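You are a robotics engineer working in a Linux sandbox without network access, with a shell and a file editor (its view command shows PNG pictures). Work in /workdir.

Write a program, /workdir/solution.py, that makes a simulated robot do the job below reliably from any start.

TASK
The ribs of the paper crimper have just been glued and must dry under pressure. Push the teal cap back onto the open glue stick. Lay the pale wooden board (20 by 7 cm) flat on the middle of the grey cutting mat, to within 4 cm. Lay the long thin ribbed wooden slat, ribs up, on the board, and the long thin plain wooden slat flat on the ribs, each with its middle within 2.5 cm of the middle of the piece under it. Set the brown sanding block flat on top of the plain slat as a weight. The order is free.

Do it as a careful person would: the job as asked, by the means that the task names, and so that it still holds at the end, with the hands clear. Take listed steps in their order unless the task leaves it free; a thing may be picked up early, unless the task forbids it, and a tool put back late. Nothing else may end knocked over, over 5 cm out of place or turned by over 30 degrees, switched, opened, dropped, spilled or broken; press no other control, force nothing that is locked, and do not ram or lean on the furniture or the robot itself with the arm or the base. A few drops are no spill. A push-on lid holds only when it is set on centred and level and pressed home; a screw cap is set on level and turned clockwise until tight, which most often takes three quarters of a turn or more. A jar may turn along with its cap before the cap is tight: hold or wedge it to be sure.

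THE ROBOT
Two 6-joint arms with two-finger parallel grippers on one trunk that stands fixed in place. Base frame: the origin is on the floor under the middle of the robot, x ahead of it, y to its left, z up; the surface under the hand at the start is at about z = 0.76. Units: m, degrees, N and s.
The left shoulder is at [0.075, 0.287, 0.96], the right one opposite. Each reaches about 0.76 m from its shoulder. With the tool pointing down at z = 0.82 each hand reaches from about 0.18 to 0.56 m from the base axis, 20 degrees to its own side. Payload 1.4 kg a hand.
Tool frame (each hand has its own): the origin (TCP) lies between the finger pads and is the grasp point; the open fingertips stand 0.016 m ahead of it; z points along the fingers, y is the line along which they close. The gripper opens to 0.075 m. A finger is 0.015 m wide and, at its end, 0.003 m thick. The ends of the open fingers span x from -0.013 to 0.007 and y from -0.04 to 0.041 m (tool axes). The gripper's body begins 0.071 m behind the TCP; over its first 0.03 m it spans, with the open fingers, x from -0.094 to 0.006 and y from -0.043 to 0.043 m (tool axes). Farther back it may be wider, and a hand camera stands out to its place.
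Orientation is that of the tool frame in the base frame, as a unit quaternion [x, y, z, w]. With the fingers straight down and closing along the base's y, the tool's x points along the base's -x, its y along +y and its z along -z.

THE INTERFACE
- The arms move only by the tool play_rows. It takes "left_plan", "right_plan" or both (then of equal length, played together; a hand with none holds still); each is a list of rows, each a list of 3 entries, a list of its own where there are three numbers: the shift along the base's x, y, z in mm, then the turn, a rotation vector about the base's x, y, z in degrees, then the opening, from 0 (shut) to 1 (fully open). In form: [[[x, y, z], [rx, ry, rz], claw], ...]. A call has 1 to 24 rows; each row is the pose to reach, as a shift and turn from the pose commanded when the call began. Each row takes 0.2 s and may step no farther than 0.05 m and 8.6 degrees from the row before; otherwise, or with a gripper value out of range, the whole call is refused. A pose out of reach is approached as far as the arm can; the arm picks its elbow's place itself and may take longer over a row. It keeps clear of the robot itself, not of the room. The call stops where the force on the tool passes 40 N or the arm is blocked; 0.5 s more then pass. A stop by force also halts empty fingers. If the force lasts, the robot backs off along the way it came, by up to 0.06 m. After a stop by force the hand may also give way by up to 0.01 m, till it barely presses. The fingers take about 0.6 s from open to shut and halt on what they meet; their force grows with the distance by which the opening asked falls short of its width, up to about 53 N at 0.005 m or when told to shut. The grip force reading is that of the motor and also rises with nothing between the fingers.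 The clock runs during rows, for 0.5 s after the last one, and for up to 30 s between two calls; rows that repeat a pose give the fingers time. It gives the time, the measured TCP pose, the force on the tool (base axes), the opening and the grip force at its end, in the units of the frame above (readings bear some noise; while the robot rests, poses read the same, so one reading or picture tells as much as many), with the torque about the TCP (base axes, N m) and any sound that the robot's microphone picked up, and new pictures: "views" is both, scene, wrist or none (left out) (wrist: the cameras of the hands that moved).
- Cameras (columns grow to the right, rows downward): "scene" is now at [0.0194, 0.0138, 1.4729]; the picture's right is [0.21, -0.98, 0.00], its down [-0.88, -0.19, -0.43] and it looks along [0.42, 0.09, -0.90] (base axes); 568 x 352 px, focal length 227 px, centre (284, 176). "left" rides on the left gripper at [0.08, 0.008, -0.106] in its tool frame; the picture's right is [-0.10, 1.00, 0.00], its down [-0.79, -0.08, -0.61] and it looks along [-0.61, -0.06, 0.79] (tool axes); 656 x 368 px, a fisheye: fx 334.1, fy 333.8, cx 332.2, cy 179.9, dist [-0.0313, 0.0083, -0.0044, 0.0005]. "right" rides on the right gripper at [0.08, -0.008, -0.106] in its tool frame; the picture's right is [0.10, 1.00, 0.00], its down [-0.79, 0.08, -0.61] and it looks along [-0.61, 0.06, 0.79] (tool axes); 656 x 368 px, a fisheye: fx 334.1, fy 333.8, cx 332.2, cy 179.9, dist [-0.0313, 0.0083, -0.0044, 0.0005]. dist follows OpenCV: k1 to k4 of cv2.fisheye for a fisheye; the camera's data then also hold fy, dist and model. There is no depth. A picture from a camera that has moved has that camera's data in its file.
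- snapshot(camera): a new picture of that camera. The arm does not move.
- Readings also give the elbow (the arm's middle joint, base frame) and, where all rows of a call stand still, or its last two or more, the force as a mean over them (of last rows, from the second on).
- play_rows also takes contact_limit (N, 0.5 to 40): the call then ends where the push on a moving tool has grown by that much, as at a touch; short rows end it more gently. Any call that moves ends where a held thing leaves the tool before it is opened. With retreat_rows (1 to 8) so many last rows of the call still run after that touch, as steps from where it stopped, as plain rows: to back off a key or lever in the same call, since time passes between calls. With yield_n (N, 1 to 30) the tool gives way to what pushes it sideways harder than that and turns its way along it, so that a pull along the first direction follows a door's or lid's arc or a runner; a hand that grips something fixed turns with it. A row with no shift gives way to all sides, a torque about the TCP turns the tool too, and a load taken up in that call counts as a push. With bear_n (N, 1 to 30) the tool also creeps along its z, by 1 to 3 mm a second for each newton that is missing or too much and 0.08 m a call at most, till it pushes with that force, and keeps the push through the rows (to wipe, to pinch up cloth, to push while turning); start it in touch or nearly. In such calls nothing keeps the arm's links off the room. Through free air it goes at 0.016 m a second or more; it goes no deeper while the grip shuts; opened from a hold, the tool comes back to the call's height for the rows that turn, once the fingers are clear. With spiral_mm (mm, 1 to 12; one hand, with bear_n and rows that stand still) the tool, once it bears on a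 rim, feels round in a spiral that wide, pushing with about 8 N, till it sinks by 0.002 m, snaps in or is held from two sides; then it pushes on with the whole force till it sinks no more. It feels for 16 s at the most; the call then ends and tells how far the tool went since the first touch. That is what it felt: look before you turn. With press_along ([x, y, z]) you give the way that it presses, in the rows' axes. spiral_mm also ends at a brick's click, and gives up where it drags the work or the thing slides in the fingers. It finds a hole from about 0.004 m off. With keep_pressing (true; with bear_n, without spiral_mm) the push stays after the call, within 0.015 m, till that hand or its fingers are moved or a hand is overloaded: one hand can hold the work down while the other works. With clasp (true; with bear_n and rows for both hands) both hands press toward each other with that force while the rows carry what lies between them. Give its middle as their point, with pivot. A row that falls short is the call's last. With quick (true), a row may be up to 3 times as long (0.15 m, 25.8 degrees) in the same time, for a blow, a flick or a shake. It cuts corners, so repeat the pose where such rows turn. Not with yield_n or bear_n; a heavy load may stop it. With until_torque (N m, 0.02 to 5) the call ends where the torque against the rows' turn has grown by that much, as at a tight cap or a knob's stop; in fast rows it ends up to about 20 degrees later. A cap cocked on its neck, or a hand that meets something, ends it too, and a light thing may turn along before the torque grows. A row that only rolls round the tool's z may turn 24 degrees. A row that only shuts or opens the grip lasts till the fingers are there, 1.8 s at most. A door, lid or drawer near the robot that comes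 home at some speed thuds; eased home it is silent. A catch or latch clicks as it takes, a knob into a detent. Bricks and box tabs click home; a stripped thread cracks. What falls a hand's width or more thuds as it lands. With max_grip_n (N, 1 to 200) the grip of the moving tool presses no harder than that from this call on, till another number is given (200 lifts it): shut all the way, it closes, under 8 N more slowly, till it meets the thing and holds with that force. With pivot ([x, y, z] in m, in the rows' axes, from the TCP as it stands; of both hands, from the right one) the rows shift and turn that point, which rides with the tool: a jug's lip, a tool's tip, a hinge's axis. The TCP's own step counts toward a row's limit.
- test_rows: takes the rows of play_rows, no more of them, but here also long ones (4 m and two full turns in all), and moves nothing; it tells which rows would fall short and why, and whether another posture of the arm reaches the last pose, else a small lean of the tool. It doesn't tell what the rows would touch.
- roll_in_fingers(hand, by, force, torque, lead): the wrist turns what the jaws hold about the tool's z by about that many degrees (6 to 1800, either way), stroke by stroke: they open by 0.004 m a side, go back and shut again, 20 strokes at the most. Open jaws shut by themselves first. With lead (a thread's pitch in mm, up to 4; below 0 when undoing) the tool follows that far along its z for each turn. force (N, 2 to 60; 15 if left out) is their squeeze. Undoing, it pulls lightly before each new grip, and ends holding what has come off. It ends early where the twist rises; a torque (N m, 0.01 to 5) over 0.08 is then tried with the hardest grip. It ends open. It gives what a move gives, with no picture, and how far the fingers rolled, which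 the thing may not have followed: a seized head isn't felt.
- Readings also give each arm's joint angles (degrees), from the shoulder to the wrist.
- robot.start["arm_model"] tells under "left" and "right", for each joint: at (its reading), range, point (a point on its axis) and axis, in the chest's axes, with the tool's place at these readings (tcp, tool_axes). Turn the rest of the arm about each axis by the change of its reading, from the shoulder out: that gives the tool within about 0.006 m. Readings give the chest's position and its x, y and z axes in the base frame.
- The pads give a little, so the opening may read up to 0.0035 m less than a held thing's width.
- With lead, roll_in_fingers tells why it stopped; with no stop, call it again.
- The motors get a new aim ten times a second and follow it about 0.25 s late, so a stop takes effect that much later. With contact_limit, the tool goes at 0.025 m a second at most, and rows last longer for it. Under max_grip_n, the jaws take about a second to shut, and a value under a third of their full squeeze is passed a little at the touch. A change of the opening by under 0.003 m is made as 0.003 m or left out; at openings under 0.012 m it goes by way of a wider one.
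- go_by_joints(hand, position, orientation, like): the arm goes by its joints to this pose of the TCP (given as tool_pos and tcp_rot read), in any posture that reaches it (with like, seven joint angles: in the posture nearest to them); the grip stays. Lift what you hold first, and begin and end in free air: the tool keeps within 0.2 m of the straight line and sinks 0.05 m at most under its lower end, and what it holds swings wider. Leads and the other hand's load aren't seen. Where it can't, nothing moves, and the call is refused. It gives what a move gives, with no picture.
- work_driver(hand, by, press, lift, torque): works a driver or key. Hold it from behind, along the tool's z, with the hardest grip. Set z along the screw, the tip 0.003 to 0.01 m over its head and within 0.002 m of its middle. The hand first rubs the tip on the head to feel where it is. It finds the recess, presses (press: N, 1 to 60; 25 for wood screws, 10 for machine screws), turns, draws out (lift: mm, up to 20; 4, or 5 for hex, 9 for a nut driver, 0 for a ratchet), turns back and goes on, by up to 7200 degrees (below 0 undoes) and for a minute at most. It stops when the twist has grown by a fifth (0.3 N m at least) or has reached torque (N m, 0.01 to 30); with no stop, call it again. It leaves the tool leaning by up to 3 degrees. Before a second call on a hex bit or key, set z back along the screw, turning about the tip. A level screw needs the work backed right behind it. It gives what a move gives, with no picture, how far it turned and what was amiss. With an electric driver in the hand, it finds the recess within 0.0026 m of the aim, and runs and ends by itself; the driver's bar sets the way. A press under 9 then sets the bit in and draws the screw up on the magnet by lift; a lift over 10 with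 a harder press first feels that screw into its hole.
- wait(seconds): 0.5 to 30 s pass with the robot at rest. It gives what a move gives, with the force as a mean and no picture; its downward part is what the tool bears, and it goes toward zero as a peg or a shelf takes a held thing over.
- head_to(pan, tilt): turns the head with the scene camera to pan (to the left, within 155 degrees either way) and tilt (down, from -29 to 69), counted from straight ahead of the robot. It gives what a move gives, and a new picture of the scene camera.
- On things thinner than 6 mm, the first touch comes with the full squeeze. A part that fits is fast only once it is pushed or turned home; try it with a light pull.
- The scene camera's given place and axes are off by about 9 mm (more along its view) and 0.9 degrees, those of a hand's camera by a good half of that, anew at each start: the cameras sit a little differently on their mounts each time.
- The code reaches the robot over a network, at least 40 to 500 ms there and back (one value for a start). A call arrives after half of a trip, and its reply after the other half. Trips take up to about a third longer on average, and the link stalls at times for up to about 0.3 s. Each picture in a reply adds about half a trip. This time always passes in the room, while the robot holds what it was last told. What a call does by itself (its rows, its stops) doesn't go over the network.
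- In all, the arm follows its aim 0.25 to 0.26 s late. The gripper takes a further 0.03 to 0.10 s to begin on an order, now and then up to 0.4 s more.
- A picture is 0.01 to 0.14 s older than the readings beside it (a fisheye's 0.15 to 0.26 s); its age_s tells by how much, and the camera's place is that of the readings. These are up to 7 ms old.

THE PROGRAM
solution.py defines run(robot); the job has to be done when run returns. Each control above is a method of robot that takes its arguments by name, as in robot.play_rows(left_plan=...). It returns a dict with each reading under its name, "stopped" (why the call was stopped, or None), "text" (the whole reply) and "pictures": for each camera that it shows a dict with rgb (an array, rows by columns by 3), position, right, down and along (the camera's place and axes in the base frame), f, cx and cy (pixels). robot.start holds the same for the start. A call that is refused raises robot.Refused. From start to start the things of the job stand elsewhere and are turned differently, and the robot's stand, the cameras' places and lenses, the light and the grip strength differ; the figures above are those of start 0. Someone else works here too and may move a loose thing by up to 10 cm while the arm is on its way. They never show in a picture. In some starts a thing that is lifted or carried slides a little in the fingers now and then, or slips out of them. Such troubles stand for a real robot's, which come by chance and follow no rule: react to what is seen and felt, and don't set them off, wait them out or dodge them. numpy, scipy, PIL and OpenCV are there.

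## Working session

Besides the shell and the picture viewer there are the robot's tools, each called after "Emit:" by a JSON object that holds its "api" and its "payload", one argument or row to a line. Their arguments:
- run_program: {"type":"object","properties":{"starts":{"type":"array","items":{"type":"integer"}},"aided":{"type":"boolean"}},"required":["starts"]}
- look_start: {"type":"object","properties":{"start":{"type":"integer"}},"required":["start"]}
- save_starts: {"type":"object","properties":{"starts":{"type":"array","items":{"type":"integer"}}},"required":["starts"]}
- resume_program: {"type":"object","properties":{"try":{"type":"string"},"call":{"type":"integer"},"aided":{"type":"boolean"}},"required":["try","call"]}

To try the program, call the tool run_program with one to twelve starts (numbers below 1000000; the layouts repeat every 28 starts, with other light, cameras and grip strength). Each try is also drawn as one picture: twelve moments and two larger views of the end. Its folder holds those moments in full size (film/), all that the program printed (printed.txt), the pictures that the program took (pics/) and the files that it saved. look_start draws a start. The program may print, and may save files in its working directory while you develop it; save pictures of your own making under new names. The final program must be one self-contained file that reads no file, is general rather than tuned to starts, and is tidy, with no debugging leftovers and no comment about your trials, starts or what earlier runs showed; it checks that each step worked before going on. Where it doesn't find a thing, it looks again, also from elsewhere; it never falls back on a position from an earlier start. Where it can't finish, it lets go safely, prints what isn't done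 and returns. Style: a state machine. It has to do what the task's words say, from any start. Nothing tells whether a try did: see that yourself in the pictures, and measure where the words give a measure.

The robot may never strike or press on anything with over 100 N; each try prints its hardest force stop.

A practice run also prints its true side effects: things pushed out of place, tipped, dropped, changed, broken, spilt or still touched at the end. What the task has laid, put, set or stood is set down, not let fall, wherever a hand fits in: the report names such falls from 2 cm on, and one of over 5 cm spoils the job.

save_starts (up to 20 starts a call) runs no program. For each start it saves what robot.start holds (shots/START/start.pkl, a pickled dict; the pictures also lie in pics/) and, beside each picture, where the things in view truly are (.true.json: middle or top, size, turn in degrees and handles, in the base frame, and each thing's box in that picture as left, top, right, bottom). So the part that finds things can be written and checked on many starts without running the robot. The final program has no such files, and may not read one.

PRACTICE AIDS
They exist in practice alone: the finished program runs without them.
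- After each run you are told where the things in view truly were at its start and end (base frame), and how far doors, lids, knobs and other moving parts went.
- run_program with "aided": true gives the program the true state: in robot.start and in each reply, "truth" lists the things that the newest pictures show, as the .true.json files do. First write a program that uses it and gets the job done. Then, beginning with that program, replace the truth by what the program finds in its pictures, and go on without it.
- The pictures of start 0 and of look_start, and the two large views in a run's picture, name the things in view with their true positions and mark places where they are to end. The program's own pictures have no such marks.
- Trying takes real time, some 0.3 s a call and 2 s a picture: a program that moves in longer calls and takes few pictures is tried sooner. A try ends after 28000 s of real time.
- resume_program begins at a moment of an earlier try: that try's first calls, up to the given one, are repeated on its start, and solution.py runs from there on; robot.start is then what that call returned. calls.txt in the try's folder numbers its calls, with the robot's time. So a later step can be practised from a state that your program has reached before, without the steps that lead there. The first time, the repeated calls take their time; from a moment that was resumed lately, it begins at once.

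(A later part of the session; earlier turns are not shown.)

```bash
cd /workdir && cat src/h_job.py; cat runs/041_start175/printed.txt | tail -40
```

```text
# ---------------------------------------------------------------- the job

MOST_SETBACKS = 14
MOST_DECISIONS = 60


class State(Enum):
    SURVEY = auto()
    SEARCH = auto()
    DECIDE = auto()
    APPROACH = auto()
    GRASP = auto()
    CARRY = auto()
    PRESS_CAP = auto()
    SET_DOWN = auto()
    RELEASE = auto()
    RECOVER = auto()
    CONFIRM = auto()
    GIVE_UP = auto()
    DONE = auto()


class Job:
    """The state machine. Each state is the method of its name and gives the next state."""

    def __init__(self, robot):
        self.robot = robot
        self.arms = [Arm(name, robot.start) for name in ("left", "right")]
        self.driver = Driver(robot, self.arms)
        self.sight = Sight(self.driver)
        self.transfer = self.first_grasp = self.layout = self.stick_home = self.stick_left_at = None
        self.planned_on, self.failed = {}, []
        self.setbacks = self.decisions = 0

    def run(self):
        state = State.SURVEY
        while state is not State.DONE:
            try:
                state = getattr(self, state.name.lower())()
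            except (Trouble, self.robot.Refused) as trouble:
                print(f"{state.name}: {trouble}")
                self.setbacks += 1
                state = State.RECOVER if self.setbacks <= MOST_SETBACKS else State.GIVE_UP

    # ---- states

    def survey(self):
        for arm in self.arms:
            self.park(arm)
        self.sight.survey()
        return State.SEARCH

    def search(self):
        """Looks with the hands till both arms are calibrated and all things are found."""
        last_seen = [self.scene[name].pose.p for name in self.sight.missing() if name in self.scene]
        for point in last_seen + lookouts(self.sight.mat):
            arm = self.arms[int(point[1] < self.sight.mat.p[1])]
            if self.sight.missing() or not arm.calibrated:
                self.look_at(arm, point, bearing(point - arm.base))
        if self.sight.missing():
            raise Trouble("not found: " + ", ".join(self.sight.missing()))
        if not all(arm.calibrated for arm in self.arms):
            raise Trouble("a hand's camera does not make out the mat")
        return State.DECIDE

    def decide(self):
        self.transfer = None
        self.decisions += 1
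        if self.decisions > MOST_DECISIONS:
            return State.GIVE_UP
        if self.sight.missing():
            return State.SURVEY
        self.watch_stick()
        if not self.left_to_do():
            return State.CONFIRM
        self.transfer = self.next_transfer()
        self.planned_on = dict(self.scene)
        return State.APPROACH

    def approach(self):
        arm, thing = self.transfer.arm, self.transfer.thing
        tool = thing.pose @ self.transfer.grasp
        self.park(self.other(arm))
        past_end = 0.62 * thing.length * thing.pose.R[:, 0] * np.sign(thing.pose.R[0, 0])
        for point in [(thing.pose.p + tool.p) / 2] + [thing.pose.p + past_end, thing.pose.p - past_end] * thing.slat:
            self.look_at(arm, point, tool_angles(tool.R)[0])
            if self.disturbed():
                return State.DECIDE
            if self.sight.shows_end(thing.name):
                break
        self.driver.grip(arm, thing.opening)
        self.travel(arm, self.pick_pose().shifted(HOVER * Z))
        self.sight.look(arm)
        return State.DECIDE if self.disturbed() else State.GRASP

    def grasp(self):
        arm, thing = self.transfer.arm, self.scene[self.transfer.thing.name]
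        tool = self.pick_pose()
        self.driver.reach(arm, tool.shifted(0.01 * Z), CAREFUL)
        if thing.tips_at == 0 and thing.bottom < MAT_TOP + BOARD.height + 0.001:
            over = self.driver.touch_down(arm, tool, 0.012)
            thing = thing.at(thing.pose.shifted(over * Z))
        else:
            self.driver.reach(arm, tool, SLOW)
            over = arm.pose.p[2] - tool.p[2]
        if over > 0.004:
            raise Trouble(f"the fingers were held up over the {thing.name}")
        self.driver.grip(arm, 0, thing.squeeze)
        self.first_grasp = seated_grasp(thing, arm.pose, self.transfer.grasp)
        self.transfer = replace(self.transfer, thing=thing, grasp=self.first_grasp)
        self.check_hold()
        self.driver.line(arm, arm.pose.shifted(0.015 * Z), 2 * SLOW)
        shift = drawing_out(self.transfer, self.scene.values())
        if shift.any():
            self.driver.line(arm, arm.pose.shifted(shift), 2 * SLOW)
            self.transfer = replace(self.transfer, thing=thing.at(thing.pose.shifted(shift)))
        self.look_in_hand()
        return State.CARRY

    def carry(self):
        arm, thing, grasp = self.transfer.arm, self.transfer.thing, self.transfer.grasp
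        lift = (TIP - SEAT + 0.028) if thing.name == CAP.name else CARRY_GAP
        way = self.way_to(self.place_pose().shifted(lift * Z))
        if way is None:
            raise Trouble(f"there is no way to carry the {thing.name}")
        for leg in legs(arm.pose, way, thing):
            if displacement(thing.at(grasp.inverse()), thing.at(self.transfer.grasp.inverse())) > 0.008:
                return State.CARRY
            self.driver.follow(arm, leg, CAREFUL)
            self.look_in_hand()
        return State.PRESS_CAP if thing.name == CAP.name else State.SET_DOWN

    def press_cap(self):
        arm = self.transfer.arm
        for height in (TIP + 0.022, TIP + 0.009):
            self.driver.reach(arm, self.cap_at(height, 0, CAP_TILT), SLOW)
            self.look_in_hand()
        self.driver.heard = ""
        self.driver.reach(arm, self.cap_at(NECK + 0.005, 0, CAP_TILT), SLOW)
        for step in ((NECK - 0.002, -0.003, CAP_TILT), (NECK - 0.005, -0.001, CAP_TILT / 2), (SEAT + 0.004, 0, 0)):
            goal = self.cap_at(*step)
            self.driver.line(arm, goal, SLOW)
            if arm.pose.p[2] - goal.p[2] > 0.007 and "snap" not in self.driver.heard:
                raise Trouble("the cap does not go over the glue stick's neck")
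        self.driver.touch_down(arm, self.cap_at(SEAT + 0.002, 0, 0), 0.014)
        for _ in range(11):
            if "snap" in self.driver.heard:
                self.sight.note_capped()
                return State.RELEASE
            self.driver.press(arm, goal, 2.5)
        raise Trouble("the cap did not snap home")

    def set_down(self):
        arm, thing, target = self.transfer.arm, self.transfer.thing, self.transfer.target
        self.driver.line(arm, self.place_pose().shifted(0.01 * Z), 2 * SLOW)
        self.look_in_hand()
        goal = self.place_pose()
        if thing.slat:
            # Fingertips that touched the piece beneath would drag it along as they open.
            tips = goal.p[2] - tips_below(goal.R, thing.width) - target.p[2]
            goal = goal.shifted(max(TIP_CLEARANCE - tips, 0) * Z)
            self.driver.line(arm, goal.shifted(0.003 * Z), SLOW)
            self.driver.creep(arm, goal)
        else:
            self.driver.touch_down(arm, goal, 0.03)
        if arm.pose.p[2] - goal.p[2] > 0.025:
            raise Trouble(f"the {thing.name} was held up over its place")
        self.sight.note_placed(thing.at(target))
        self.stick_left_at = self.scene[STICK.name].pose.p
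        return State.RELEASE

    def release(self):
        arm, thing = self.transfer.arm, self.transfer.thing
        self.let_go(arm, thing.width + 0.005 if thing.slat else thing.opening)
        self.sight.look(arm)
        self.look_at(arm, self.transfer.target.p, tool_angles(arm.pose.R)[0])
        return State.DECIDE

    def recover(self):
        self.free_hand()
        self.failed += [(self.transfer.arm, self.transfer.thing.name)] if self.transfer else []
        self.transfer = self.layout = None
        return State.SURVEY

    def confirm(self):
        for arm in self.arms:
            self.park(arm)
        self.sight.survey()
        if self.sight.missing() or self.left_to_do():
            return State.SEARCH
        print("Done: the cap is on, and the board, both slats and the block are stacked on the mat.")
        return State.DONE

    def give_up(self):
        parkings = [partial(self.park, arm) for arm in self.arms]
        for step in (self.free_hand, partial(self.free_hand, go_back=False), *parkings):
            with suppress(Trouble, self.robot.Refused):
                step()
        print("Not done: " + ("; ".join(self.left_to_do()) or "the last check"))
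        return State.DONE

    # ---- deciding

    @property
    def scene(self):
        return self.sight.scene

    def left_to_do(self):
        steps = [f"the {thing.name} is not in its place" for thing in STACK[stacked(self.scene, self.sight.mat):]]
        if not self.sight.capped:
            steps.insert(0, "the cap is not on the glue stick")
        if self.stick_home is not None and norm(self.scene[STICK.name].pose.p - self.stick_home) > 0.047:
            steps.append("the glue stick is not back in its place")
        return steps

    def watch_stick(self):
        """The glue stick belongs where it stood, or where someone else has put it."""
        place = self.scene[STICK.name].pose.p
        if self.stick_home is None or (self.stick_left_at is not None and norm(place - self.stick_left_at) > 0.02):
            self.stick_home, self.layout = place, None
        self.stick_left_at = place

    def next_transfer(self):
        mat, things = self.sight.mat, list(self.scene.values())
        stick = self.scene[STICK.name]
        if not self.sight.capped:
            return self.chosen(CAP, capping_transfers(self.arms, self.scene[CAP.name], stick, things))
        level = stacked(self.scene, mat)
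        if level == len(STACK):
            return self.chosen(STICK, homing_transfers(self.arms, stick, self.stick_home, things))
        if self.layout is None:
            self.layout = plan_layout(self.arms, mat, self.scene, level, self.stick_home)
        board, standing = self.layout
        if apart(standing.pose, stick.pose) > 0.008:
            return self.chosen(STICK, Picks(self.arms, stick, things).to(standing.pose, things))
        if level and apart(board, self.scene[BOARD.name].pose) < 0.008:
            board = self.scene[BOARD.name].pose
        else:
            level = 0
        thing = self.scene[STACK[level].name]
        for later in (self.scene[later.name] for later in STACK[:level:-1]):
            if lane(board).gap_to(later) < 0 or (later.bottom > thing.bottom + 0.002 and later.gap_to(thing) < 0):
                return self.chosen(later, parking_transfers(self.arms, mat, later, things, board))
        target = board if level == 0 else place_on(self.scene, level)
        transfer = self.best(Picks(self.arms, thing, things).to(target, things))
        return transfer or self.chosen(thing, parking_transfers(self.arms, mat, thing, things, board))

    def best(self, transfers):
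        """An arm that has failed with a thing more than once is second choice for it."""
        transfers = [transfer.dearer(3 * max(self.failed.count((transfer.arm, transfer.thing.name)) - 1, 0))
                     for transfer in transfers]
        return easiest(cheapest_first(transfers), self.scene.values(), self.sight.mat)

    def chosen(self, thing, transfers):
        transfer = self.best(transfers)
        if transfer is None:
            self.sight.distrust(self.scene[thing.name])
            raise Trouble(f"there is no way to move the {thing.name}")
        return transfer

    def moved(self):
        """The things that are not where they were when the transfer was planned, as they lay then."""
        return [thing for name, thing in self.planned_on.items()
                if name in self.sight.missing() or displacement(thing, self.scene[name]) > 0.012]

    def disturbed(self):
        if self.moved():
            self.layout = None
        return bool(self.moved())

    # ---- doing

    def pick_pose(self):
        return self.scene[self.transfer.thing.name].pose @ self.transfer.grasp

    def place_pose(self):
        return self.transfer.target @ self.transfer.grasp

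    def other(self, arm):
        return self.arms[arm is self.arms[0]]

    def cap_at(self, height, ahead, tilt):
        """The tool's pose that holds the cap's rim at this height on the glue stick."""
        rim = Pose(self.scene[STICK.name].pose.p + height * Z, self.transfer.target.R)
        tool = rim @ tipped_cap(self.transfer.grasp, tilt) @ self.transfer.grasp
        return tool.shifted(ahead * heading(tool_angles(tool.R)[0]))

    def way_to(self, goal):
        """The way for the hand with the thing that it holds; None if there is none."""
        way, cost = carrying_route(self.transfer, self.transfer.arm.pose, goal, self.scene.values(), self.sight.mat)
        return way if cost < np.inf else None

    def travel(self, arm, goal):
        """Moves an empty hand: over the things that are missing if it can, with less room if it must."""
        low = MAT_TOP + CARRY_GAP
        high = max([low] + [MAT_TOP + KINDS[name].height + 0.015 for name in self.sight.missing()])
        for floor, share in ((high, 1), (low, 1), (low, 0.6), (low, 0.3)):
            hand = Body.of_hand(arm.opening).tighter(share)
            way, cost = route(arm, arm.pose, goal, hand, self.scene.values(), floor, self.sight.mat)
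            if cost < np.inf:
                return self.driver.follow(arm, way.then(goal), FAST)
        raise Trouble(f"the {arm.name} hand finds no way")

    def park(self, arm):
        if norm(arm.pose.p - PARKED[arm.name].p) > 0.04:
            self.travel(arm, PARKED[arm.name])

    def look_at(self, arm, point, yaw):
        """Looks at the point from above, if the arm gets there."""
        pose = viewpoint(arm, point, yaw)
        if pose is not None:
            self.park(self.other(arm))
            self.travel(arm, pose)
            if arm.claw < 1:
                self.driver.grip(arm, FULL_OPENING)
            self.sight.look(arm)

    def check_hold(self):
        thing, opening = self.transfer.thing, self.transfer.arm.opening
        if not -0.005 < opening - thing.width < 0.006:
            raise Trouble(f"the {thing.name} is not held: the fingers are {1000 * opening:.0f} mm apart")

    def look_in_hand(self):
        self.check_hold()
        grasp = self.sight.look_in_hand(self.transfer.arm, self.transfer.thing, self.transfer.grasp)
        self.transfer = replace(self.transfer, grasp=grasp)
        placed = self.transfer.thing.at(self.transfer.target)
        if abs(swing(placed, grasp, self.first_grasp)) > MOST_SWING:
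            raise Trouble(f"the {placed.name} has swung in the fingers")
        for thing in self.moved():
            if thing.name != placed.name and min(placed.gap_to(thing), placed.gap_to(self.scene[thing.name])) < 0.01:
                raise Trouble(f"the {thing.name} has been moved")

    def free_hand(self, go_back=True):
        """Puts a held thing back where it was taken from, or else down under the hand, and opens the hand."""
        if self.first_grasp is None:
            return
        arm, thing = self.transfer.arm, self.transfer.thing
        self.driver.relax(arm)
        grasp = unswung(thing, self.transfer.grasp, self.first_grasp)
        held = thing.at(arm.pose @ grasp.inverse())
        if arm.opening < 0.004:
            self.sight.note_lost(held)
        elif not (go_back and self.put_back(arm, thing.pose @ grasp)):
            under = [other.top for other in besides(held, self.scene.values()) if other.gap_to(held) < 0]
            self.driver.touch_down(arm, arm.pose.shifted((max([MAT_TOP] + under) - held.bottom) * Z), 0.03)
            self.sight.note_lost(held)
        if thing.name == STICK.name:
            self.stick_left_at = None
        self.let_go(arm, min(max(thing.opening, arm.opening + 0.015), FULL_OPENING))

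    def put_back(self, arm, origin):
        """Whether there was a way back."""
        if apart(arm.pose, origin) > 0.01:
            way = self.way_to(origin.shifted(CARRY_GAP * Z))
            if way is None:
                return False
            self.driver.follow(arm, way, CAREFUL)
        self.driver.touch_down(arm, origin, 0.03)
        return True

    def let_go(self, arm, opening):
        self.driver.relax(arm)
        self.driver.grip(arm, opening)
        self.first_grasp = None
        self.driver.line(arm, arm.pose.shifted(HOVER * Z), 2 * SLOW)


def run(robot):
    Job(robot).run()
DECIDE: there is no way to move the ribbed slat
DECIDE: there is no way to move the ribbed slat
Not done: the ribbed slat is not in its place; the plain slat is not in its place; the sanding block is not in its place
```

```bash
cd /workdir && cat src/d_arm.py src/f_motion.py; ls runs/041_start175; cat dev/o.sh dev/summ.sh
```

```text
# ---------------------------------------------------------------- arms and hands

UPPER_ARM, FOREARM, WRIST, HAND, CRANK, SHOULDER = 0.264, np.array([0.245, 0.0, 0.06]), 0.074, 0.1663, 0.044, 0.02
MOVING_JOINTS = [0, 1, 3, 4, 5, 6]
JOINT_LAG = np.array([0.2, 0.62, 0.5, 0.55, 0.35, 0.4])
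JOINT_STIFFNESS = np.array([80, 80, 80, 12, 10, 10])
STRAIGHT_ELBOW, FOLDED_ELBOW = 14, 146
HAND_WEIGHT_AT = np.array([-0.04, 0, -0.1])
FULL_OPENING = 0.075
# Outline of a finger as its hand's camera sees it: x, distance outside the pad, z.
FINGER_OUTLINE = np.array([[8.3, 23.5, -57.5], [7.6, 6.1, -14.2], [7.1, 1.7, 12.9],
                           [5.0, 0, 15.7], [-6.4, 0, 16.1], [-36.1, 0, -23.0]]) / 1000
FINGER_ROOT = np.array([[9, 0, -70], [9, 30, -70], [-72, 0, -70], [-72, 30, -70]]) / 1000
FINGERTIP = np.array([0.0, 0.0, 0.014])


def on_finger(points, side, opening):
    return (points + [0, opening / 2, 0]) * [1, side, 1]


class Arm:
    """An arm's kinematics, with the errors of its readings learnt from pictures of the mat.

    The learnt state: joint offsets (6), give under weight (6), shift of the base (3), turn of
    the camera about the fingertips (3), and a small pose error (6) that only holds nearby.
    """

    SPREAD = np.r_[1.5, 2.5, 2.5, 3.5, 2, 3, 1e-3, 1, 1.5, 2, 2, 1e-3, [0.015] * 3, [0.25] * 3, [6e-4] * 3, [0.1] * 3]
    USUAL = np.r_[np.zeros(6), 0, 1.4, 1.5, 3.0, 5.0, 0, np.zeros(12)]
    NEARBY = slice(18, 24)

    def __init__(self, name, start):
        model = start["arm_model"][name]
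        self.name, self.side = name, 1 if name == "left" else -1
        self.base = np.array(start["chest position"]) + [*model["point"][0][:2], model["point"][1][2]]
        self.limits = np.array(model["range"])[MOVING_JOINTS]
        self.limits[2, 1] = FOLDED_ELBOW
        self.state, self.covariance = self.USUAL.copy(), np.diag(self.SPREAD ** 2)
        self.joints = None
        self.read(start)
        self.aim, self.claw = self.joints, 1.0
        self.mount = self.forward(self.joints).inverse() @ View(start["pictures"][name]).pose
        self.mount_information = np.diag(1 / np.array([0.004] * 3 + [0.35] * 3) ** 2)
        self.mount_information[:3, :3] -= 0.88 / 0.004 ** 2 * np.outer(self.mount.R[:, 2], self.mount.R[:, 2])
        self.finger_fits = 0
        self.calibrated = False

    def read(self, reply):
        rotation = Rotation.from_quat(reply[f"{self.name}_tcp_rot"]).as_matrix()
        joints = self.inverse(Pose(np.array(reply[f"{self.name}_tool_pos"]), rotation))
        told = np.array(reply[f"{self.name}_joint angles"])[MOVING_JOINTS]
        if abs(joints - told).max() > 1:
            joints = told
        if self.joints is not None:
            self._forget(np.exp(-np.linalg.norm(joints - self.joints) / 25))
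        self.joints = joints
        self.opening = reply[f"{self.name}_opening"]

    def _forget(self, kept):
        factor = np.ones(len(self.state))
        factor[self.NEARBY] = kept
        self.state = self.state * factor
        self.covariance = self.covariance * np.outer(factor, factor) + np.diag((1 - factor ** 2) * self.SPREAD ** 2)

    def chain(self, joints):
        """The tool's pose, and a point on each joint's axis with that axis."""
        side = self.side
        links = [(np.zeros(3), -side * Z, 0), (SHOULDER * X, Y, 0), (UPPER_ARM * Z, Y, 90),
                 (FOREARM, Y, 0), (WRIST * X, side * Z, 90), (np.zeros(3), -side * X, 0)]
        p, R, points, axes = self.base, np.eye(3), [], []
        for k, (link, axis, zero) in enumerate(links):
            p, R = p + R @ link, R @ turn(axis, joints[..., k] - zero)
            points.append(p + np.zeros(R.shape[:-1]))
            axes.append(R @ axis)
        return Pose(p + R @ [HAND, 0, -CRANK], R @ turn(Y, 90)), np.stack(points, -2), np.stack(axes, -2)

    def forward(self, joints):
        return self.chain(joints)[0]

    def inverse(self, pose):
        """Joint angles for a pose; beyond its reach the elbow is straight."""
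        wrist = pose.p - pose.R @ [CRANK, 0, HAND] - self.base
        facing = bearing(wrist)
        R = turn(Z, -facing) @ pose.R
        pitch = 90 - np.degrees(np.arctan2(R[..., 0, 2], -R[..., 2, 2]))
        yaw = np.degrees(np.arcsin(np.clip(R[..., 1, 2], -1, 1)))
        R = turn(Z, -yaw) @ turn(Y, -pitch) @ R
        roll = np.degrees(np.arctan2(R[..., 1, 0], -R[..., 2, 0]))
        out = norm(wrist[..., :2]) - SHOULDER - WRIST * np.cos(np.radians(pitch))
        up = wrist[..., 2] + WRIST * np.sin(np.radians(pitch))
        forearm = norm(FOREARM)
        cosine = (out ** 2 + up ** 2 - UPPER_ARM ** 2 - forearm ** 2) / (2 * UPPER_ARM * forearm)
        bend = np.arccos(np.clip(cosine, -1, 1))
        raised = np.arctan2(forearm * np.sin(bend), UPPER_ARM + forearm * np.cos(bend))
        shoulder = np.degrees(np.arctan2(out, up) - raised)
        elbow = np.degrees(bend + np.arctan2(FOREARM[2], FOREARM[0]))
        return np.stack([-self.side * facing, shoulder, elbow, pitch + 90 - shoulder - elbow,
                         90 + self.side * yaw, -self.side * roll], -1)

    def _joint_errors(self, joints, state):
        tool, points, axes = self.chain(joints)
        lever = (tool.p + tool.R @ HAND_WEIGHT_AT)[..., None, :] - points
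        return state[:6] + state[6:12] * np.cross(lever, axes)[..., 2]

    def true_pose(self, joints, state=None):
        state = self.state if state is None else state
        tool = self.forward(joints + self._joint_errors(joints, state))
        return tool.shifted(state[12:15]).nudged(state[self.NEARBY])

    @property
    def pose(self):
        return self.true_pose(self.joints)

    def joints_for(self, pose):
        """Joint readings that put the tool truly at this pose, and the degrees left to their limits.

        An elbow that is nearly straight has little reach left to give, so its last degrees count less.
        """
        true = self.inverse(pose.nudged(-self.state[self.NEARBY]).shifted(-self.state[12:15]))
        joints = true - self._joint_errors(true - self.state[:6], self.state)
        spare = np.minimum(joints - self.limits[:, 0], self.limits[:, 1] - joints).min(-1)
        bend = np.minimum(true, joints)[..., 2] - STRAIGHT_ELBOW
        return joints, np.minimum(spare, bend * abs(bend) / 100)

    def platform(self):
        """The robot's platform where this arm's own guard, which goes by the readings, takes it to be."""
        near = Pose(np.array([0.24, 0.05 * self.side, 0.85]), tool_axes(-45 * self.side, 10))
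        return PLATFORM.at(PLATFORM.pose.shifted(self.true_pose(self.inverse(near)).p - near.p))

    def camera_in_tool(self, state=None):
        twist = from_rotvec((self.state if state is None else state)[15:18])
        return Pose(FINGERTIP - twist @ FINGERTIP, twist) @ self.mount

    def camera_pose(self, state=None):
        return self.true_pose(self.joints, state) @ self.camera_in_tool(state)

    def fit_fingers(self, view):
        """Finds where the camera sits on the hand from the outline of the empty fingers."""
        points, tangents, outward = [], [], []
        for side in (1, -1):
            corners = on_finger(FINGER_OUTLINE, side, self.opening)
            for a, b, count in zip(corners, corners[1:], (10, 12, 3, 6, 14)):
                points += [a + (b - a) * (k + 0.5) / count for k in range(count)]
                tangents += [unit(b - a)] * count
                outward += [side * unit(np.cross(a - self.mount.p, b - a))] * count
        points, tangents, outward = np.array(points), np.array(tangents), np.array(outward)

        def respond(scan):
            light = scan.read(view.light)
            return scan.rise(light) / 40 * (scan.at(light, -4) < 85)

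        def marks_at(x, radius):
            normals = image_normals(view, points, tangents, outward, self.mount.nudged(x))[1]
            return Marks(lambda y: view.project(points, self.mount.nudged(y)), normals, respond, np.ones(len(points)))

        depths = (0,) if self.finger_fits else (-0.02, -0.005, 0.01, 0.025)
        starts = [np.r_[depth * self.mount.R[:, 2], 0, 0, 0] for depth in depths]
        covariance = np.linalg.inv(self.mount_information)
        fits = [fit_edges(view, marks_at, covariance, POSE_STEPS, start, noise=1.0) for start in starts]
        fit = max(fits, key=lambda fit: fit.support)
        if fit.share > 0.5:
            self.mount = self.mount.nudged(fit.x)
            self.mount_information = self.mount_information + fit.information
            self.finger_fits += 1

    def hide_hand(self, view):
        camera = self.camera_in_tool()
        for side in (1, -1):
            for part in (FINGER_OUTLINE[1:], np.r_[FINGER_OUTLINE[[0, 1, 5]], FINGER_ROOT]):
                view.hide(view.project(on_finger(part, side, self.opening), camera), 2)
        body = [(x, y, z) for x in (-0.094, 0.006) for y in (-0.06, 0.06) for z in (-0.06, -0.1)]
        view.hide(view.project(body, camera), 2)

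    def learn(self, view, mat, things):
        """Sets the view's pose from the readings and the mat, and improves the arm's model by it."""
        view.pose = expected = self.camera_pose()
        slope = jacobian(lambda state: self.camera_pose(state).minus(expected), self.state, self.SPREAD * 1e-2)[1]
        best = None
        for doubt in (0.0, 0.015, 0.1) if self.calibrated else (0.0,):
            believed = self.covariance + doubt * np.diag(self.SPREAD ** 2)
            covariance = slope @ believed @ slope.T + np.diag(np.array([2e-4] * 3 + [0.04] * 3) ** 2)
            fit = register(view, mat, 2 * covariance, things, search=not self.calibrated)
            sound = fit.agreeing >= (25 if self.calibrated and not doubt else 80) and fit.share > 0.75
            if sound and (best is None or fit.support > 1.08 * best[0].support):
                best = fit, believed, covariance
            if best and best[0].share > 0.94:
                break
        if best:
            fit, believed, covariance = best
            precision = np.linalg.inv(covariance)
            gain = believed @ slope.T @ precision
            self.state = self.state + gain @ fit.x
            self.covariance = believed - gain @ (covariance - np.linalg.inv(precision + fit.information / 2)) @ gain.T
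            view.pose = expected.nudged(fit.x)
            self.calibrated = True


# ---------------------------------------------------------------- moving

FAST, CAREFUL, SLOW = 0.022, 0.012, 0.003
PARKED = {"left": Pose(np.array([0.22, 0.44, 1.0]), tool_axes(30, 10)),
          "right": Pose(np.array([0.25, -0.34, 1.02]), tool_axes(-5, 10))}


class Driver:
    """Moves the arms, keeping track of what each was last told."""

    def __init__(self, robot, arms):
        self.robot, self.arms = robot, arms
        self.heard = ""

    def read(self, reply):
        for arm in self.arms:
            arm.read(reply)
        self.heard += str(reply.get("heard") or "")

    def play(self, arm, aims, **options):
        steps = arm.forward(np.array(aims)).minus(arm.forward(arm.aim))
        rows = [[(1000 * step[:3]).tolist(), step[3:].tolist(), float(arm.claw)] for step in steps]
        reply = self.robot.play_rows(**{f"{arm.name}_plan": rows}, views="none", **options)
        self.read(reply)
        arm.aim = aims[-1]
        if reply["stopped"] or "out of reach" in reply["text"]:
            arm.aim = arm.joints
            raise Trouble(f"the {arm.name} arm was stopped: {reply['stopped'] or 'out of reach'}")

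    def settle(self):
        """Waits till the arms are at rest, since pictures are older than the readings."""
        for _ in range(4):
            before = [arm.joints for arm in self.arms]
            self.read(self.robot.wait(seconds=0.5))
            if all(abs(arm.joints - joints).max() < 0.3 for arm, joints in zip(self.arms, before)):
                break

    def follow(self, arm, poses, pace):
        """Goes through stacked tool poses at `pace` m a row, easing in and out and leading the joints' friction."""
        path = np.vstack([arm.joints, arm.joints_for(poses)[0]])
        tools = arm.forward(path)
        steps = tools[1:].minus(tools[:-1])
        turns = np.maximum(norm(steps[:, 3:]), 0.7 * abs(np.diff(path, axis=0)).max(1))
        marks = np.r_[0, np.cumsum(np.maximum(norm(steps[:, :3]) / pace, turns / min(3.8, 800 * pace)))]
        calls = int(marks[-1] // 22) + 1
        u = np.linspace(0, 1, max(3, int(marks[-1] / calls) + 2))[1:]
        for call in range(calls):
            times = marks[-1] * (call + u - 0.6 * np.sin(2 * np.pi * u) / (2 * np.pi)) / calls
            aims, lead, before = [], arm.aim - arm.joints, arm.joints
            for joints in np.stack([np.interp(times, marks, column) for column in path.T], 1):
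                lead, before = np.clip(lead + 5 * (joints - before), -JOINT_LAG, JOINT_LAG), joints
                aims.append(joints + lead)
            self.play(arm, aims + aims[-1:])

    def line(self, arm, goal, pace):
        start = arm.pose
        self.follow(arm, start.nudged(np.linspace(0, 1, 13)[1:, None] * goal.minus(start)), pace)

    def reach(self, arm, goal, pace):
        self.line(arm, goal, pace)
        self.creep(arm, goal)

    def creep(self, arm, goal):
        """Makes up for what the joints' friction has left undone, without passing the goal."""
        for _ in range(3):
            if norm(arm.pose.p - goal.p) > 0.0018:
                aim = arm.aim + 0.8 * (arm.joints_for(goal)[0] - arm.joints)
                self.play(arm, [(arm.aim + aim) / 2, aim, aim])

    def steer(self, arm, aim, pose):
        """Takes a new aim, corrected so as to keep the tool straight over the pose."""
        drift = arm.joints - arm.joints_for(pose.shifted((arm.pose.p[2] - pose.p[2]) * Z))[0]
        aim = aim - 0.6 * drift
        self.play(arm, [(arm.aim + aim) / 2, aim, aim])

    def lower(self, arm, pose, more):
        """Lowers the aim by some metres more, wherever the tool gets to."""
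        self.steer(arm, arm.inverse(arm.forward(arm.aim).shifted(-more * Z)), pose)

    def press(self, arm, pose, more):
        """Presses straight down by some newtons more."""
        tool, points, axes = arm.chain(arm.joints)
        self.steer(arm, arm.aim + np.degrees(np.cross(axes, tool.p - points) @ (-more * Z) / JOINT_STIFFNESS), pose)

    def relax(self, arm):
        """Takes back a push."""
        aim = arm.joints + np.clip(arm.aim - arm.joints, -JOINT_LAG, JOINT_LAG)
        self.play(arm, [arm.aim + (aim - arm.aim) * u for u in (0.3, 0.6, 1, 1)])

    def touch_down(self, arm, goal, deepest):
        """Lowers the hand to the goal and on, till it is held up; gives how far over the goal that is."""
        self.line(arm, goal.shifted(-0.003 * Z), SLOW)
        for depth in np.arange(0.003, deepest, 0.002):
            over = arm.pose.p[2] - goal.p[2]
            if over + depth > 0.002 and (over < 0.0015 or depth > 0.008):
                return over
            self.lower(arm, goal, 0.002)
        raise Trouble("the hand finds nothing to rest on")

    def grip(self, arm, opening, squeeze=None):
        arm.claw = min(opening / FULL_OPENING, 1.0)
        self.play(arm, [arm.aim] * 3, **({"max_grip_n": squeeze} if squeeze else {}))


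calls.txt
film
film.png
log.pkl
out.txt
pics
printed.txt
solution.py
# o.sh run from to : lines of out.txt
sed -n "${2:-1},${3:-9999}p" /workdir/runs/$1/out.txt | sed 's/  */ /g; s/array(//g' | cut -c1-230
for r in runs/$1_*; do echo "$r: $(grep -c '^==' $r/out.txt) transfers; $(grep 'disturbed\|^!!' $r/out.txt | tr -s ' ' | cut -c1-110 | tr '\n' ';') maxj $(grep -o ' j[0-9.]*' $r/out.txt | tail -n +5 | tr -d ' j' | sort -n | tail -2 | tr '\n' ' ') doubts $(grep -c "\['" $r/out.txt)"; done
```

```bash
cd /workdir && sh dev/o.sh 041_start175 1 200 | tail -70
```

```text
 look 0 s surve ['cap', 'glue stick']
 look 1 s surve ['cap', 'glue stick']
 look 2 s surve ['cap', 'glue stick']
 look 3 s surve ['cap', 'glue stick']
 look 4 s surve 
 look 5 r searc 360/360 j19.2 
 look 6 l searc 431/433 j9.4 
== cap right tilt -0 lean 0 off -0 cost 0.7 [ 0.363 -0.069 0.762] -45 -> [ 0.309 -0.072 0.832] -15 6s t=51 call 15
 look 7 r appro 194/206 j2.0 *cap[-0.6 0.3 0. 0. 0. ] 
 look 8 r appro 129/135 j3.6 *cap[-0.6 0.2 0. 0. 0. ] 
 look 9 r grasp 109/110 j0.2 *cap[0.1 0.2 0. 0. 0. ] op24.6 
 look 10 r carry 128/147 j0.8 *cap[-0.4 0.2 -0.4 0. 0. ] op24.6 
 look 11 r carry 276/293 j1.6 *cap[-0.3 0.1 0.3 0. 0. ] op24.6 
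 look 12 r press 339/355 j1.3 *cap[-0.6 -0.2 0.6 0. 15. ] op24.6 
 look 13 r press 313/339 j0.2 *cap[-1. -0.9 1. 0. 15. ] op24.6 
 touch [-0.5 -0.3 -0.2] aim depth -8.8 F [2.7 4. 5.4]
 press [-0.6 -0.1 -2.5] [ 1.5 0.9 -1.7] F [3.5 3.7 8.1]
 press [-0.5 -0. -2.5] [ 2. 1.3 -2.6] F [0.5 1.4 8.6]
 HEARD/STOP press_cap snap None 125.1 [[-0.1, -0.6, -1. ]), [-1.5, -1.2, 9. ])] [0.0749, 0.0246]
 press [-0.5 0. -3.3] [ 2.7 1.3 -3. ] F [-1.5 -1.2 9. ]
 look 14 r relea 234/248 j0.8 ~plain 13 plain [-14. -0. -1. 0. 0.] 
 look 15 r relea 254/269 j0.3 ~plain 10 
 placed (target-true) [0.4 0.3 0. 0. 0. ]
== board left tilt 35 lean 0 off -23 cost 1.7 [ 0.528 -0.11 0.762] -75 -> [ 0.547 -0.031 0.762] -20 28s t=138 call 62
 look 16 l appro 357/360 j2.7 *board[-0.2 0.1 0. -0.3 0. ] 
 look 17 l appro 220/220 j1.0 *board[ 0.1 0.1 0. -0.3 0. ] 
 look 18 l grasp 202/203 j1.3 *board[-0.5 0.4 -0.4 -0.4 1. ] op58.9 
 look 19 l carry 243/244 j3.2 *board[ 0.2 -0. -0.2 -0.3 2. ] op58.9 
 look 20 l carry 239/239 j0.6 *board[-0.3 0.6 -0.3 0.4 2. ] op58.9 
 look 21 l set_d 247/247 j1.5 *board[-0.1 0.2 -0.5 0. 1. ] op58.9 
 touch [-0.3 0.5 -0.9] aim depth -12.8 F [-2.3 1.4 3.4]
 look 22 l relea 317/317 j1.6 *board[0.7 0.2 0. 0.2 0. ] 
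 look 23 l relea 426/427 j2.4 *board[0.5 0.1 0. 0.1 0. ] 
 placed (target-true) [ 0. -0. 0. 0.3 0. ]
== ribbed slat right tilt 35 lean 0 off -80 cost 2.2 [ 0.668 -0.307 0.76 ] -135 -> [ 0.547 -0.03 0.774] 160 2s t=216 call 100
 look 24 r appro 326/326 j3.0 *ribbed[-0.6 1.3 0.5 0. 0. ] 
 look 25 r appro 224/229 j2.5 ~ribbed104 *ribbed[ 1.4 -0.5 0.5 0.1 0. ] 
 disturbed [('ribbed slat', 105)]
!! decide Trouble('there is no way to move the ribbed slat') call 109
 look 26 s surve ['ribbed slat']
 look 27 s surve ['ribbed slat']
 look 28 s surve ['ribbed slat']
 look 29 s surve ['ribbed slat']
 look 30 s surve ['ribbed slat']
 look 31 r searc 184/185 j1.4 ['ribbed slat']
 look 32 r searc 317/318 j3.6 
!! decide Trouble('there is no way to move the ribbed slat') call 124
end t=313 call 125
```

View /workdir/runs/041_start175/film.png

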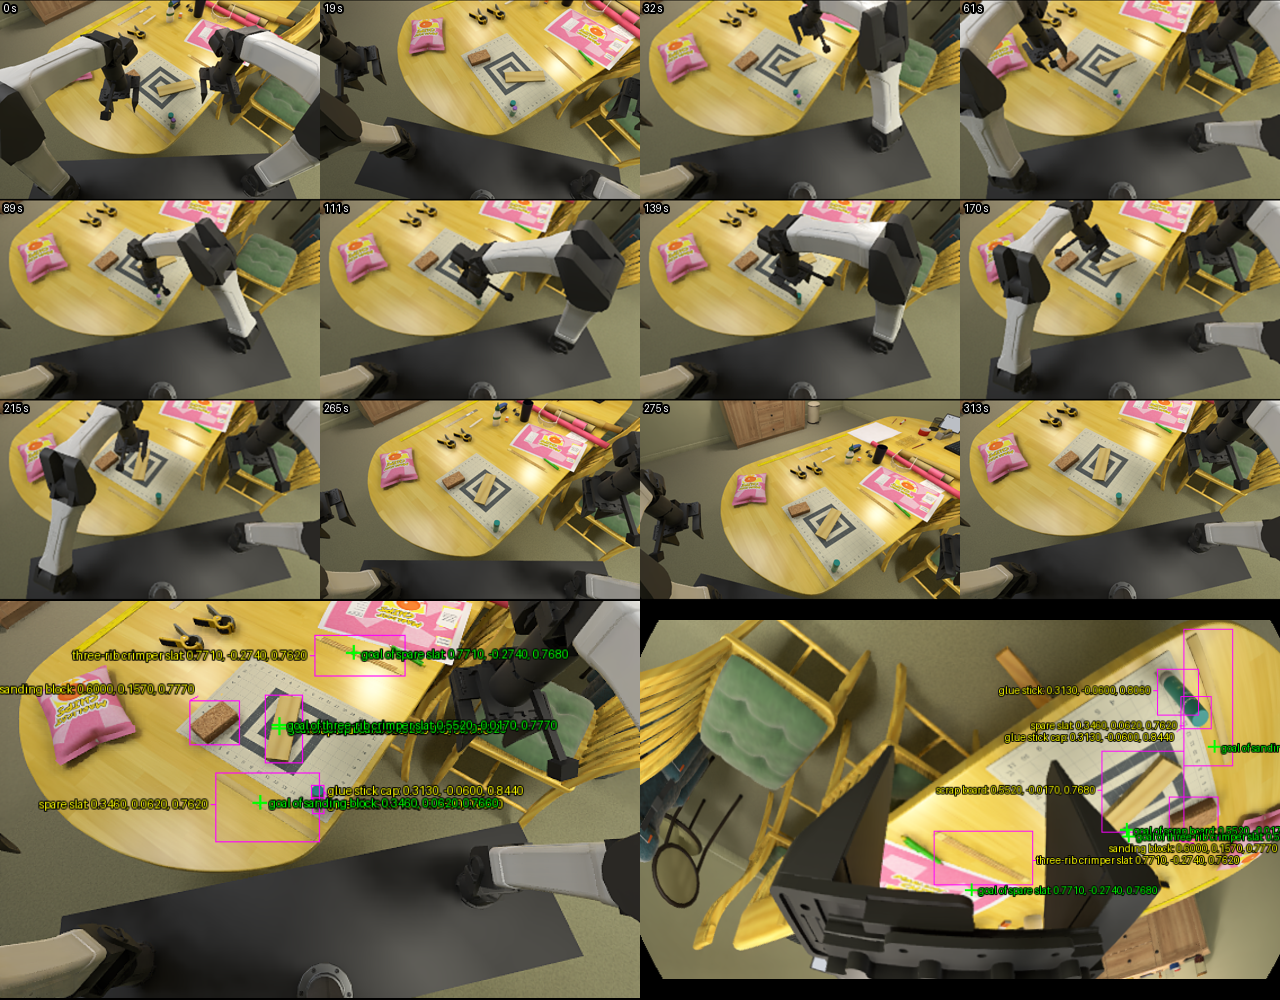

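```bash
cd /workdir && cat dev/t_stuck2.py; cat dev/t_plan.py | head -120; cat src/c_0things.py
```

```text
import sys,json,pickle,glob
from PIL import Image
exec(''.join(open(f).read() for f in sorted(glob.glob('/workdir/src/*.py'))))
np.set_printoptions(precision=3,suppress=True,linewidth=200)
st=pickle.load(open('/workdir/shots/16/start.pkl','rb'))
L=pickle.load(open('runs/034_start128/log.pkl','rb'))
e=[e for e in L if e['tag']=='release'][2]
arm=Arm('right',st); mat=Pose(*e['mat'])
c=json.load(open('runs/033_start128/pics/108_right.json')); c['rgb']=np.array(Image.open('runs/033_start128/pics/108_right.png').convert('RGB'))
v=View(c); v0=View(dict(e['pic'],rgb=c['rgb']))
print('reading diff',v.pose.minus(v0.pose))
mount0=arm.forward(e['joints']).inverse()@v0.pose
arm.joints=arm.inverse(v.pose@mount0.inverse()); print(arm.joints,e['joints'])
v.pose=Pose(*e['pose']).nudged(v.pose.minus(v0.pose)); arm.mount=Pose(*e['mount']); arm.opening=.075; arm.hide_hand(v)
S=Sight(None); S.mat=mat; S.capped=True; S.doubted=set(); S.scene={n:KINDS[n].at(Pose(*p)) for n,p in e['scene'].items()}
f=register(v,mat,HEAD_DOUBT/4,S.things(),False); v.pose=v.pose.nudged(f.x); print(f.x,f.share)
tool=v.pose@arm.mount.inverse(); print(tool.p,tool_angles(tool.R))
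S.balance(v,'right',S.things()); b=dict(S.scene); S.update(v); print(S.doubted,{n:(t.pose.p,round(displacement(t,b[n])*1e3)) for n,t in S.scene.items()})
arm.state[arm.NEARBY]=tool.minus(arm.pose); print(arm.state[arm.NEARBY])
hand=Body.of_hand(.075); s=S.scene[STICK.name]; P=tool.apply(hand.points); low=P[:,2]<s.top+.022
print('room',np.sort((s.gap(P)-hand.margins)[low])[:4])
print(route(arm,arm.pose,PARKED['right'],hand,S.things(),MAT_TOP+CARRY_GAP,mat)[1],arm.joints_for(arm.pose))
print('gaps',np.sort(s.gap(P)[low])[:4])
for share in (.7,.5,.3,0):
    w,c=route(arm,arm.pose,PARKED['right'],replace(hand,margins=share*hand.margins),S.things(),MAT_TOP+CARRY_GAP,mat)
    Q=w.apply(hand.points); print(share,c,(w.p[:4]-tool.p)*1e3,np.where(Q[...,2]<s.top+.005,s.gap(Q),1).min(1)[:6]*1e3)
import sys,json,pickle,time,glob
exec(''.join(open(f).read() for f in sorted(glob.glob('/workdir/src/[a-f]_*.py'))))
np.set_printoptions(precision=3,suppress=True,linewidth=200)
NAMES={'scrap board':BOARD,'three-rib crimper slat':RIBBED,'spare slat':PLAIN,'sanding block':BLOCK,'glue stick':STICK,'glue stick cap':CAP}
def load(s):
    st=pickle.load(open(f'/workdir/shots/{s}/start.pkl','rb')); T={}
    for c in ['scene','left','right']:
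        for t in json.load(open(f'/workdir/shots/{s}/pics/000_{c}.true.json'))['things']:
            if 'centre' in t and 'size' in t: T[t['name']]=t
    mat=level_pose(*T['cutting mat']['centre'][:2],MAT_TOP,T['cutting mat']['yaw'])
    scene={th.name:th.at(level_pose(*T[n]['centre'][:2],T[n]['foot_top_z'][0],T[n]['yaw'])) for n,th in NAMES.items()}
    return st,mat,scene
def desc(t):
    a=tool_angles(t.grasp.R); off=t.grasp.p[0]*np.cos(np.radians(a[0]))
    return f'{t.thing.name[:7]}:{t.arm.name[0]} t{a[1]:.0f} l{a[2]:.0f} o{off*1e3:.0f} c{t.cost:.1f}'
def carry(t,scene,mat):
    r,c=whole_route(t,scene.values(),mat); d=drawing_out(t,scene.values())
    return (' d%s'%(d[:2]*1e3).round() if d.any() else '')+' h%.0f'%(((r@t.grasp.inverse()).p[:,2].max()-MAT_TOP)*1e3)
if __name__=='__main__':
  for s in map(int,sys.argv[1:] or range(28)):
    st,mat,scene=load(s); arms=[Arm(n,st) for n in('left','right')]; t0=time.time(); out=[]
    ts=capping_transfers(arms,scene['cap'],scene['glue stick'],list(scene.values())); t=easiest(ts,scene.values(),mat); out.append(desc(t) if t else 'CAPFAIL'); scene.pop('cap')
    home=scene['glue stick'].pose.p
    board,stick=plan_layout(arms,mat,scene,0,home); out.append(f'[yaw {board.yaw:.0f} off {apart(board,mat)*1e3:.0f} {time.time()-t0:.0f}s]')
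    def do(ts,tag=''):
        t=easiest(ts,scene.values(),mat)
        if not t: out.append('FAIL'+tag+str(len(ts))); return
        out.append(tag+desc(t)+carry(t,scene,mat)); scene[t.thing.name]=t.thing.at(t.target)
    if stick is not scene['glue stick']: do(Picks(arms,scene['glue stick'],scene.values()).to(stick.pose,scene.values()),'*')
    for th in STACK[:0:-1]:
        if lane(board).gap_to(scene[th.name])<0: do(parking_transfers(arms,mat,scene[th.name],list(scene.values()),board),'*park ')
    for placed in stack_on(board):
        ts=Picks(arms,scene[placed.name],scene.values()).to(placed.pose,scene.values())
        if not ts:
            do(parking_transfers(arms,mat,scene[placed.name],list(scene.values()),board),'*stage ')
            ts=Picks(arms,scene[placed.name],scene.values()).to(placed.pose,scene.values())
        do(ts)
    if norm(scene['glue stick'].pose.p-home)>.047:
        do(homing_transfers(arms,scene['glue stick'],home,list(scene.values())),'*home ')
        out.append('r%.0f gap%.0f'%(norm(scene['glue stick'].pose.p-home)*1e3,scene['glue stick'].gap_to(scene['sanding block'])*1e3))
    print(s,' | '.join(out),f'{time.time()-t0:.0f}s',flush=True)
# ---------------------------------------------------------------- things

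TABLE_TOP = 0.760
MAT_TOP = 0.762
MAT_HALF = np.array([0.161, 0.237])
# Hues: redness and its spread, blueness and its spread.
WOOD, RIBS, CORK = (0.01, 0.04, -0.33, 0.09), (0.06, 0.06, -0.41, 0.11), (0.22, 0.065, -0.32, 0.16)
TEAL, PURPLE = (-0.4, 0.16, 0.0, 0.25), (0.4, 0.16, 0.55, 0.19)


@dataclass(frozen=True, eq=False)
class Thing:
    """A box or an upright cylinder. Its pose is the middle of its underside, x along its length."""

    name: str
    length: float
    width: float
    height: float
    hue: tuple = None
    tips_at: float = 0.0
    opening: float = 0.0
    squeeze: float = 0.0
    pose: Pose = None

    def at(self, pose):
        return replace(self, pose=pose)

    @property
    def round(self):
        return self.length == self.width

    @property
    def slat(self):
        return self.length > 10 * self.width

    @property
    def flat(self):
        return self.height < 0.02

    @property
    def half(self):
        return np.array([self.length, self.width]) / 2

    @property
    def bottom(self):
        return self.pose.p[2]

    @property
    def top(self):
        return self.bottom + self.height

    @cached_property
    def cloud(self):
        """Points that fill the underside, in the thing's own frame."""
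        if self.round:
            return heading(np.arange(0, 360, 30)) * self.width / 2
        return combinations(*(np.linspace(-half, half, 2 + int(half / 0.008)) for half in self.half), [0])

    @cached_property
    def corners(self):
        """Those of the underside, counterclockwise."""
        if self.round:
            return heading(np.arange(0, 360, 12)) * self.width / 2
        return np.array([(1, 1, 0), (-1, 1, 0), (-1, -1, 0), (1, -1, 0)]) * [*self.half, 0]

    def gap(self, points):
        """Level distance of points from the outline, below zero inside it."""
        local = abs((points - self.pose.p) @ self.pose.R[:, :2])
        if self.round:
            return norm(local) - self.width / 2
        beyond = local - self.half
        return norm(np.maximum(beyond, 0)) + np.minimum(beyond.max(-1), 0)

    def gap_to(self, other):
        return min(self.gap(other.pose.apply(other.cloud)).min(), other.gap(self.pose.apply(self.cloud)).min())

    def hides(self, eye, points, margin=0.002):
        """Whether the thing stands between the eye and each of the points."""
        to_local = self.pose.inverse()
        start = to_local.apply(eye) - self.height / 2 * Z
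        ray = to_local.apply(points) - self.height / 2 * Z - start + 1e-9
        half = np.array([*self.half, self.height / 2]) + [margin, margin, 0]
        near, far = (-np.sign(ray) * half - start) / ray, (np.sign(ray) * half - start) / ray
        return np.maximum(near.max(-1), 0) < np.minimum(far.min(-1), 0.998)


BOARD = Thing("board", 0.2, 0.06, 0.012, WOOD, tips_at=0.002, opening=0.075, squeeze=50)
RIBBED = Thing("ribbed slat", 0.292, 0.02, 0.005, RIBS, tips_at=0.0, opening=0.038, squeeze=50)
PLAIN = Thing("plain slat", 0.292, 0.02, 0.003, WOOD, tips_at=0.0, opening=0.038, squeeze=50)
BLOCK = Thing("sanding block", 0.11, 0.062, 0.03, CORK, tips_at=0.005, opening=0.075, squeeze=40)
CAP = Thing("cap", 0.025, 0.025, 0.024, TEAL, tips_at=0.007, opening=0.045, squeeze=30)
STICK = Thing("glue stick", 0.025, 0.025, 0.094, TEAL, tips_at=0.06, opening=0.045, squeeze=20)
STACK = (BOARD, RIBBED, PLAIN, BLOCK)
THINGS = STACK + (STICK, CAP)
KINDS = {thing.name: thing for thing in THINGS}

# Heights on the glue stick: the cap's rim when it is home, the top of the neck, the top of the glue.
SEAT, NECK, TIP = 0.070, 0.081, 0.089
OPEN_STICK = replace(STICK, height=TIP, hue=PURPLE)
PLATFORM = Thing("the robot's own platform", 0.33, 0.9, 0.85, pose=level_pose(0, 0, 0, 0))


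def besides(thing, things):
    return [other for other in things if other.name != thing.name]


def covered(eye, points, things, margin):
    """Which of the points some thing hides from the eye."""
    return np.any([np.zeros(points.shape[:-1], bool)] + [thing.hides(eye, points, margin) for thing in things], 0)


def on_mat(mat, points, margin=0.0):
    return (abs((points - mat.p) @ mat.R[:, :2]) < MAT_HALF - margin).all(-1)


def resting(thing, mat, others):
    """The thing at the height of what lies under its middle."""
    on_the_mat = on_mat(mat, thing.pose.apply(thing.cloud)).mean() > 0.25
    lower = [piece.name for piece in STACK[:list(KINDS).index(thing.name)]]
    tops = [other.top for other in others
            if other.name in lower and other.gap(thing.pose.p) < 0 and other.top < thing.bottom + 0.013]
    return thing.at(level_pose(*thing.pose.p[:2], max([MAT_TOP if on_the_mat else TABLE_TOP] + tops), thing.pose.yaw))
```

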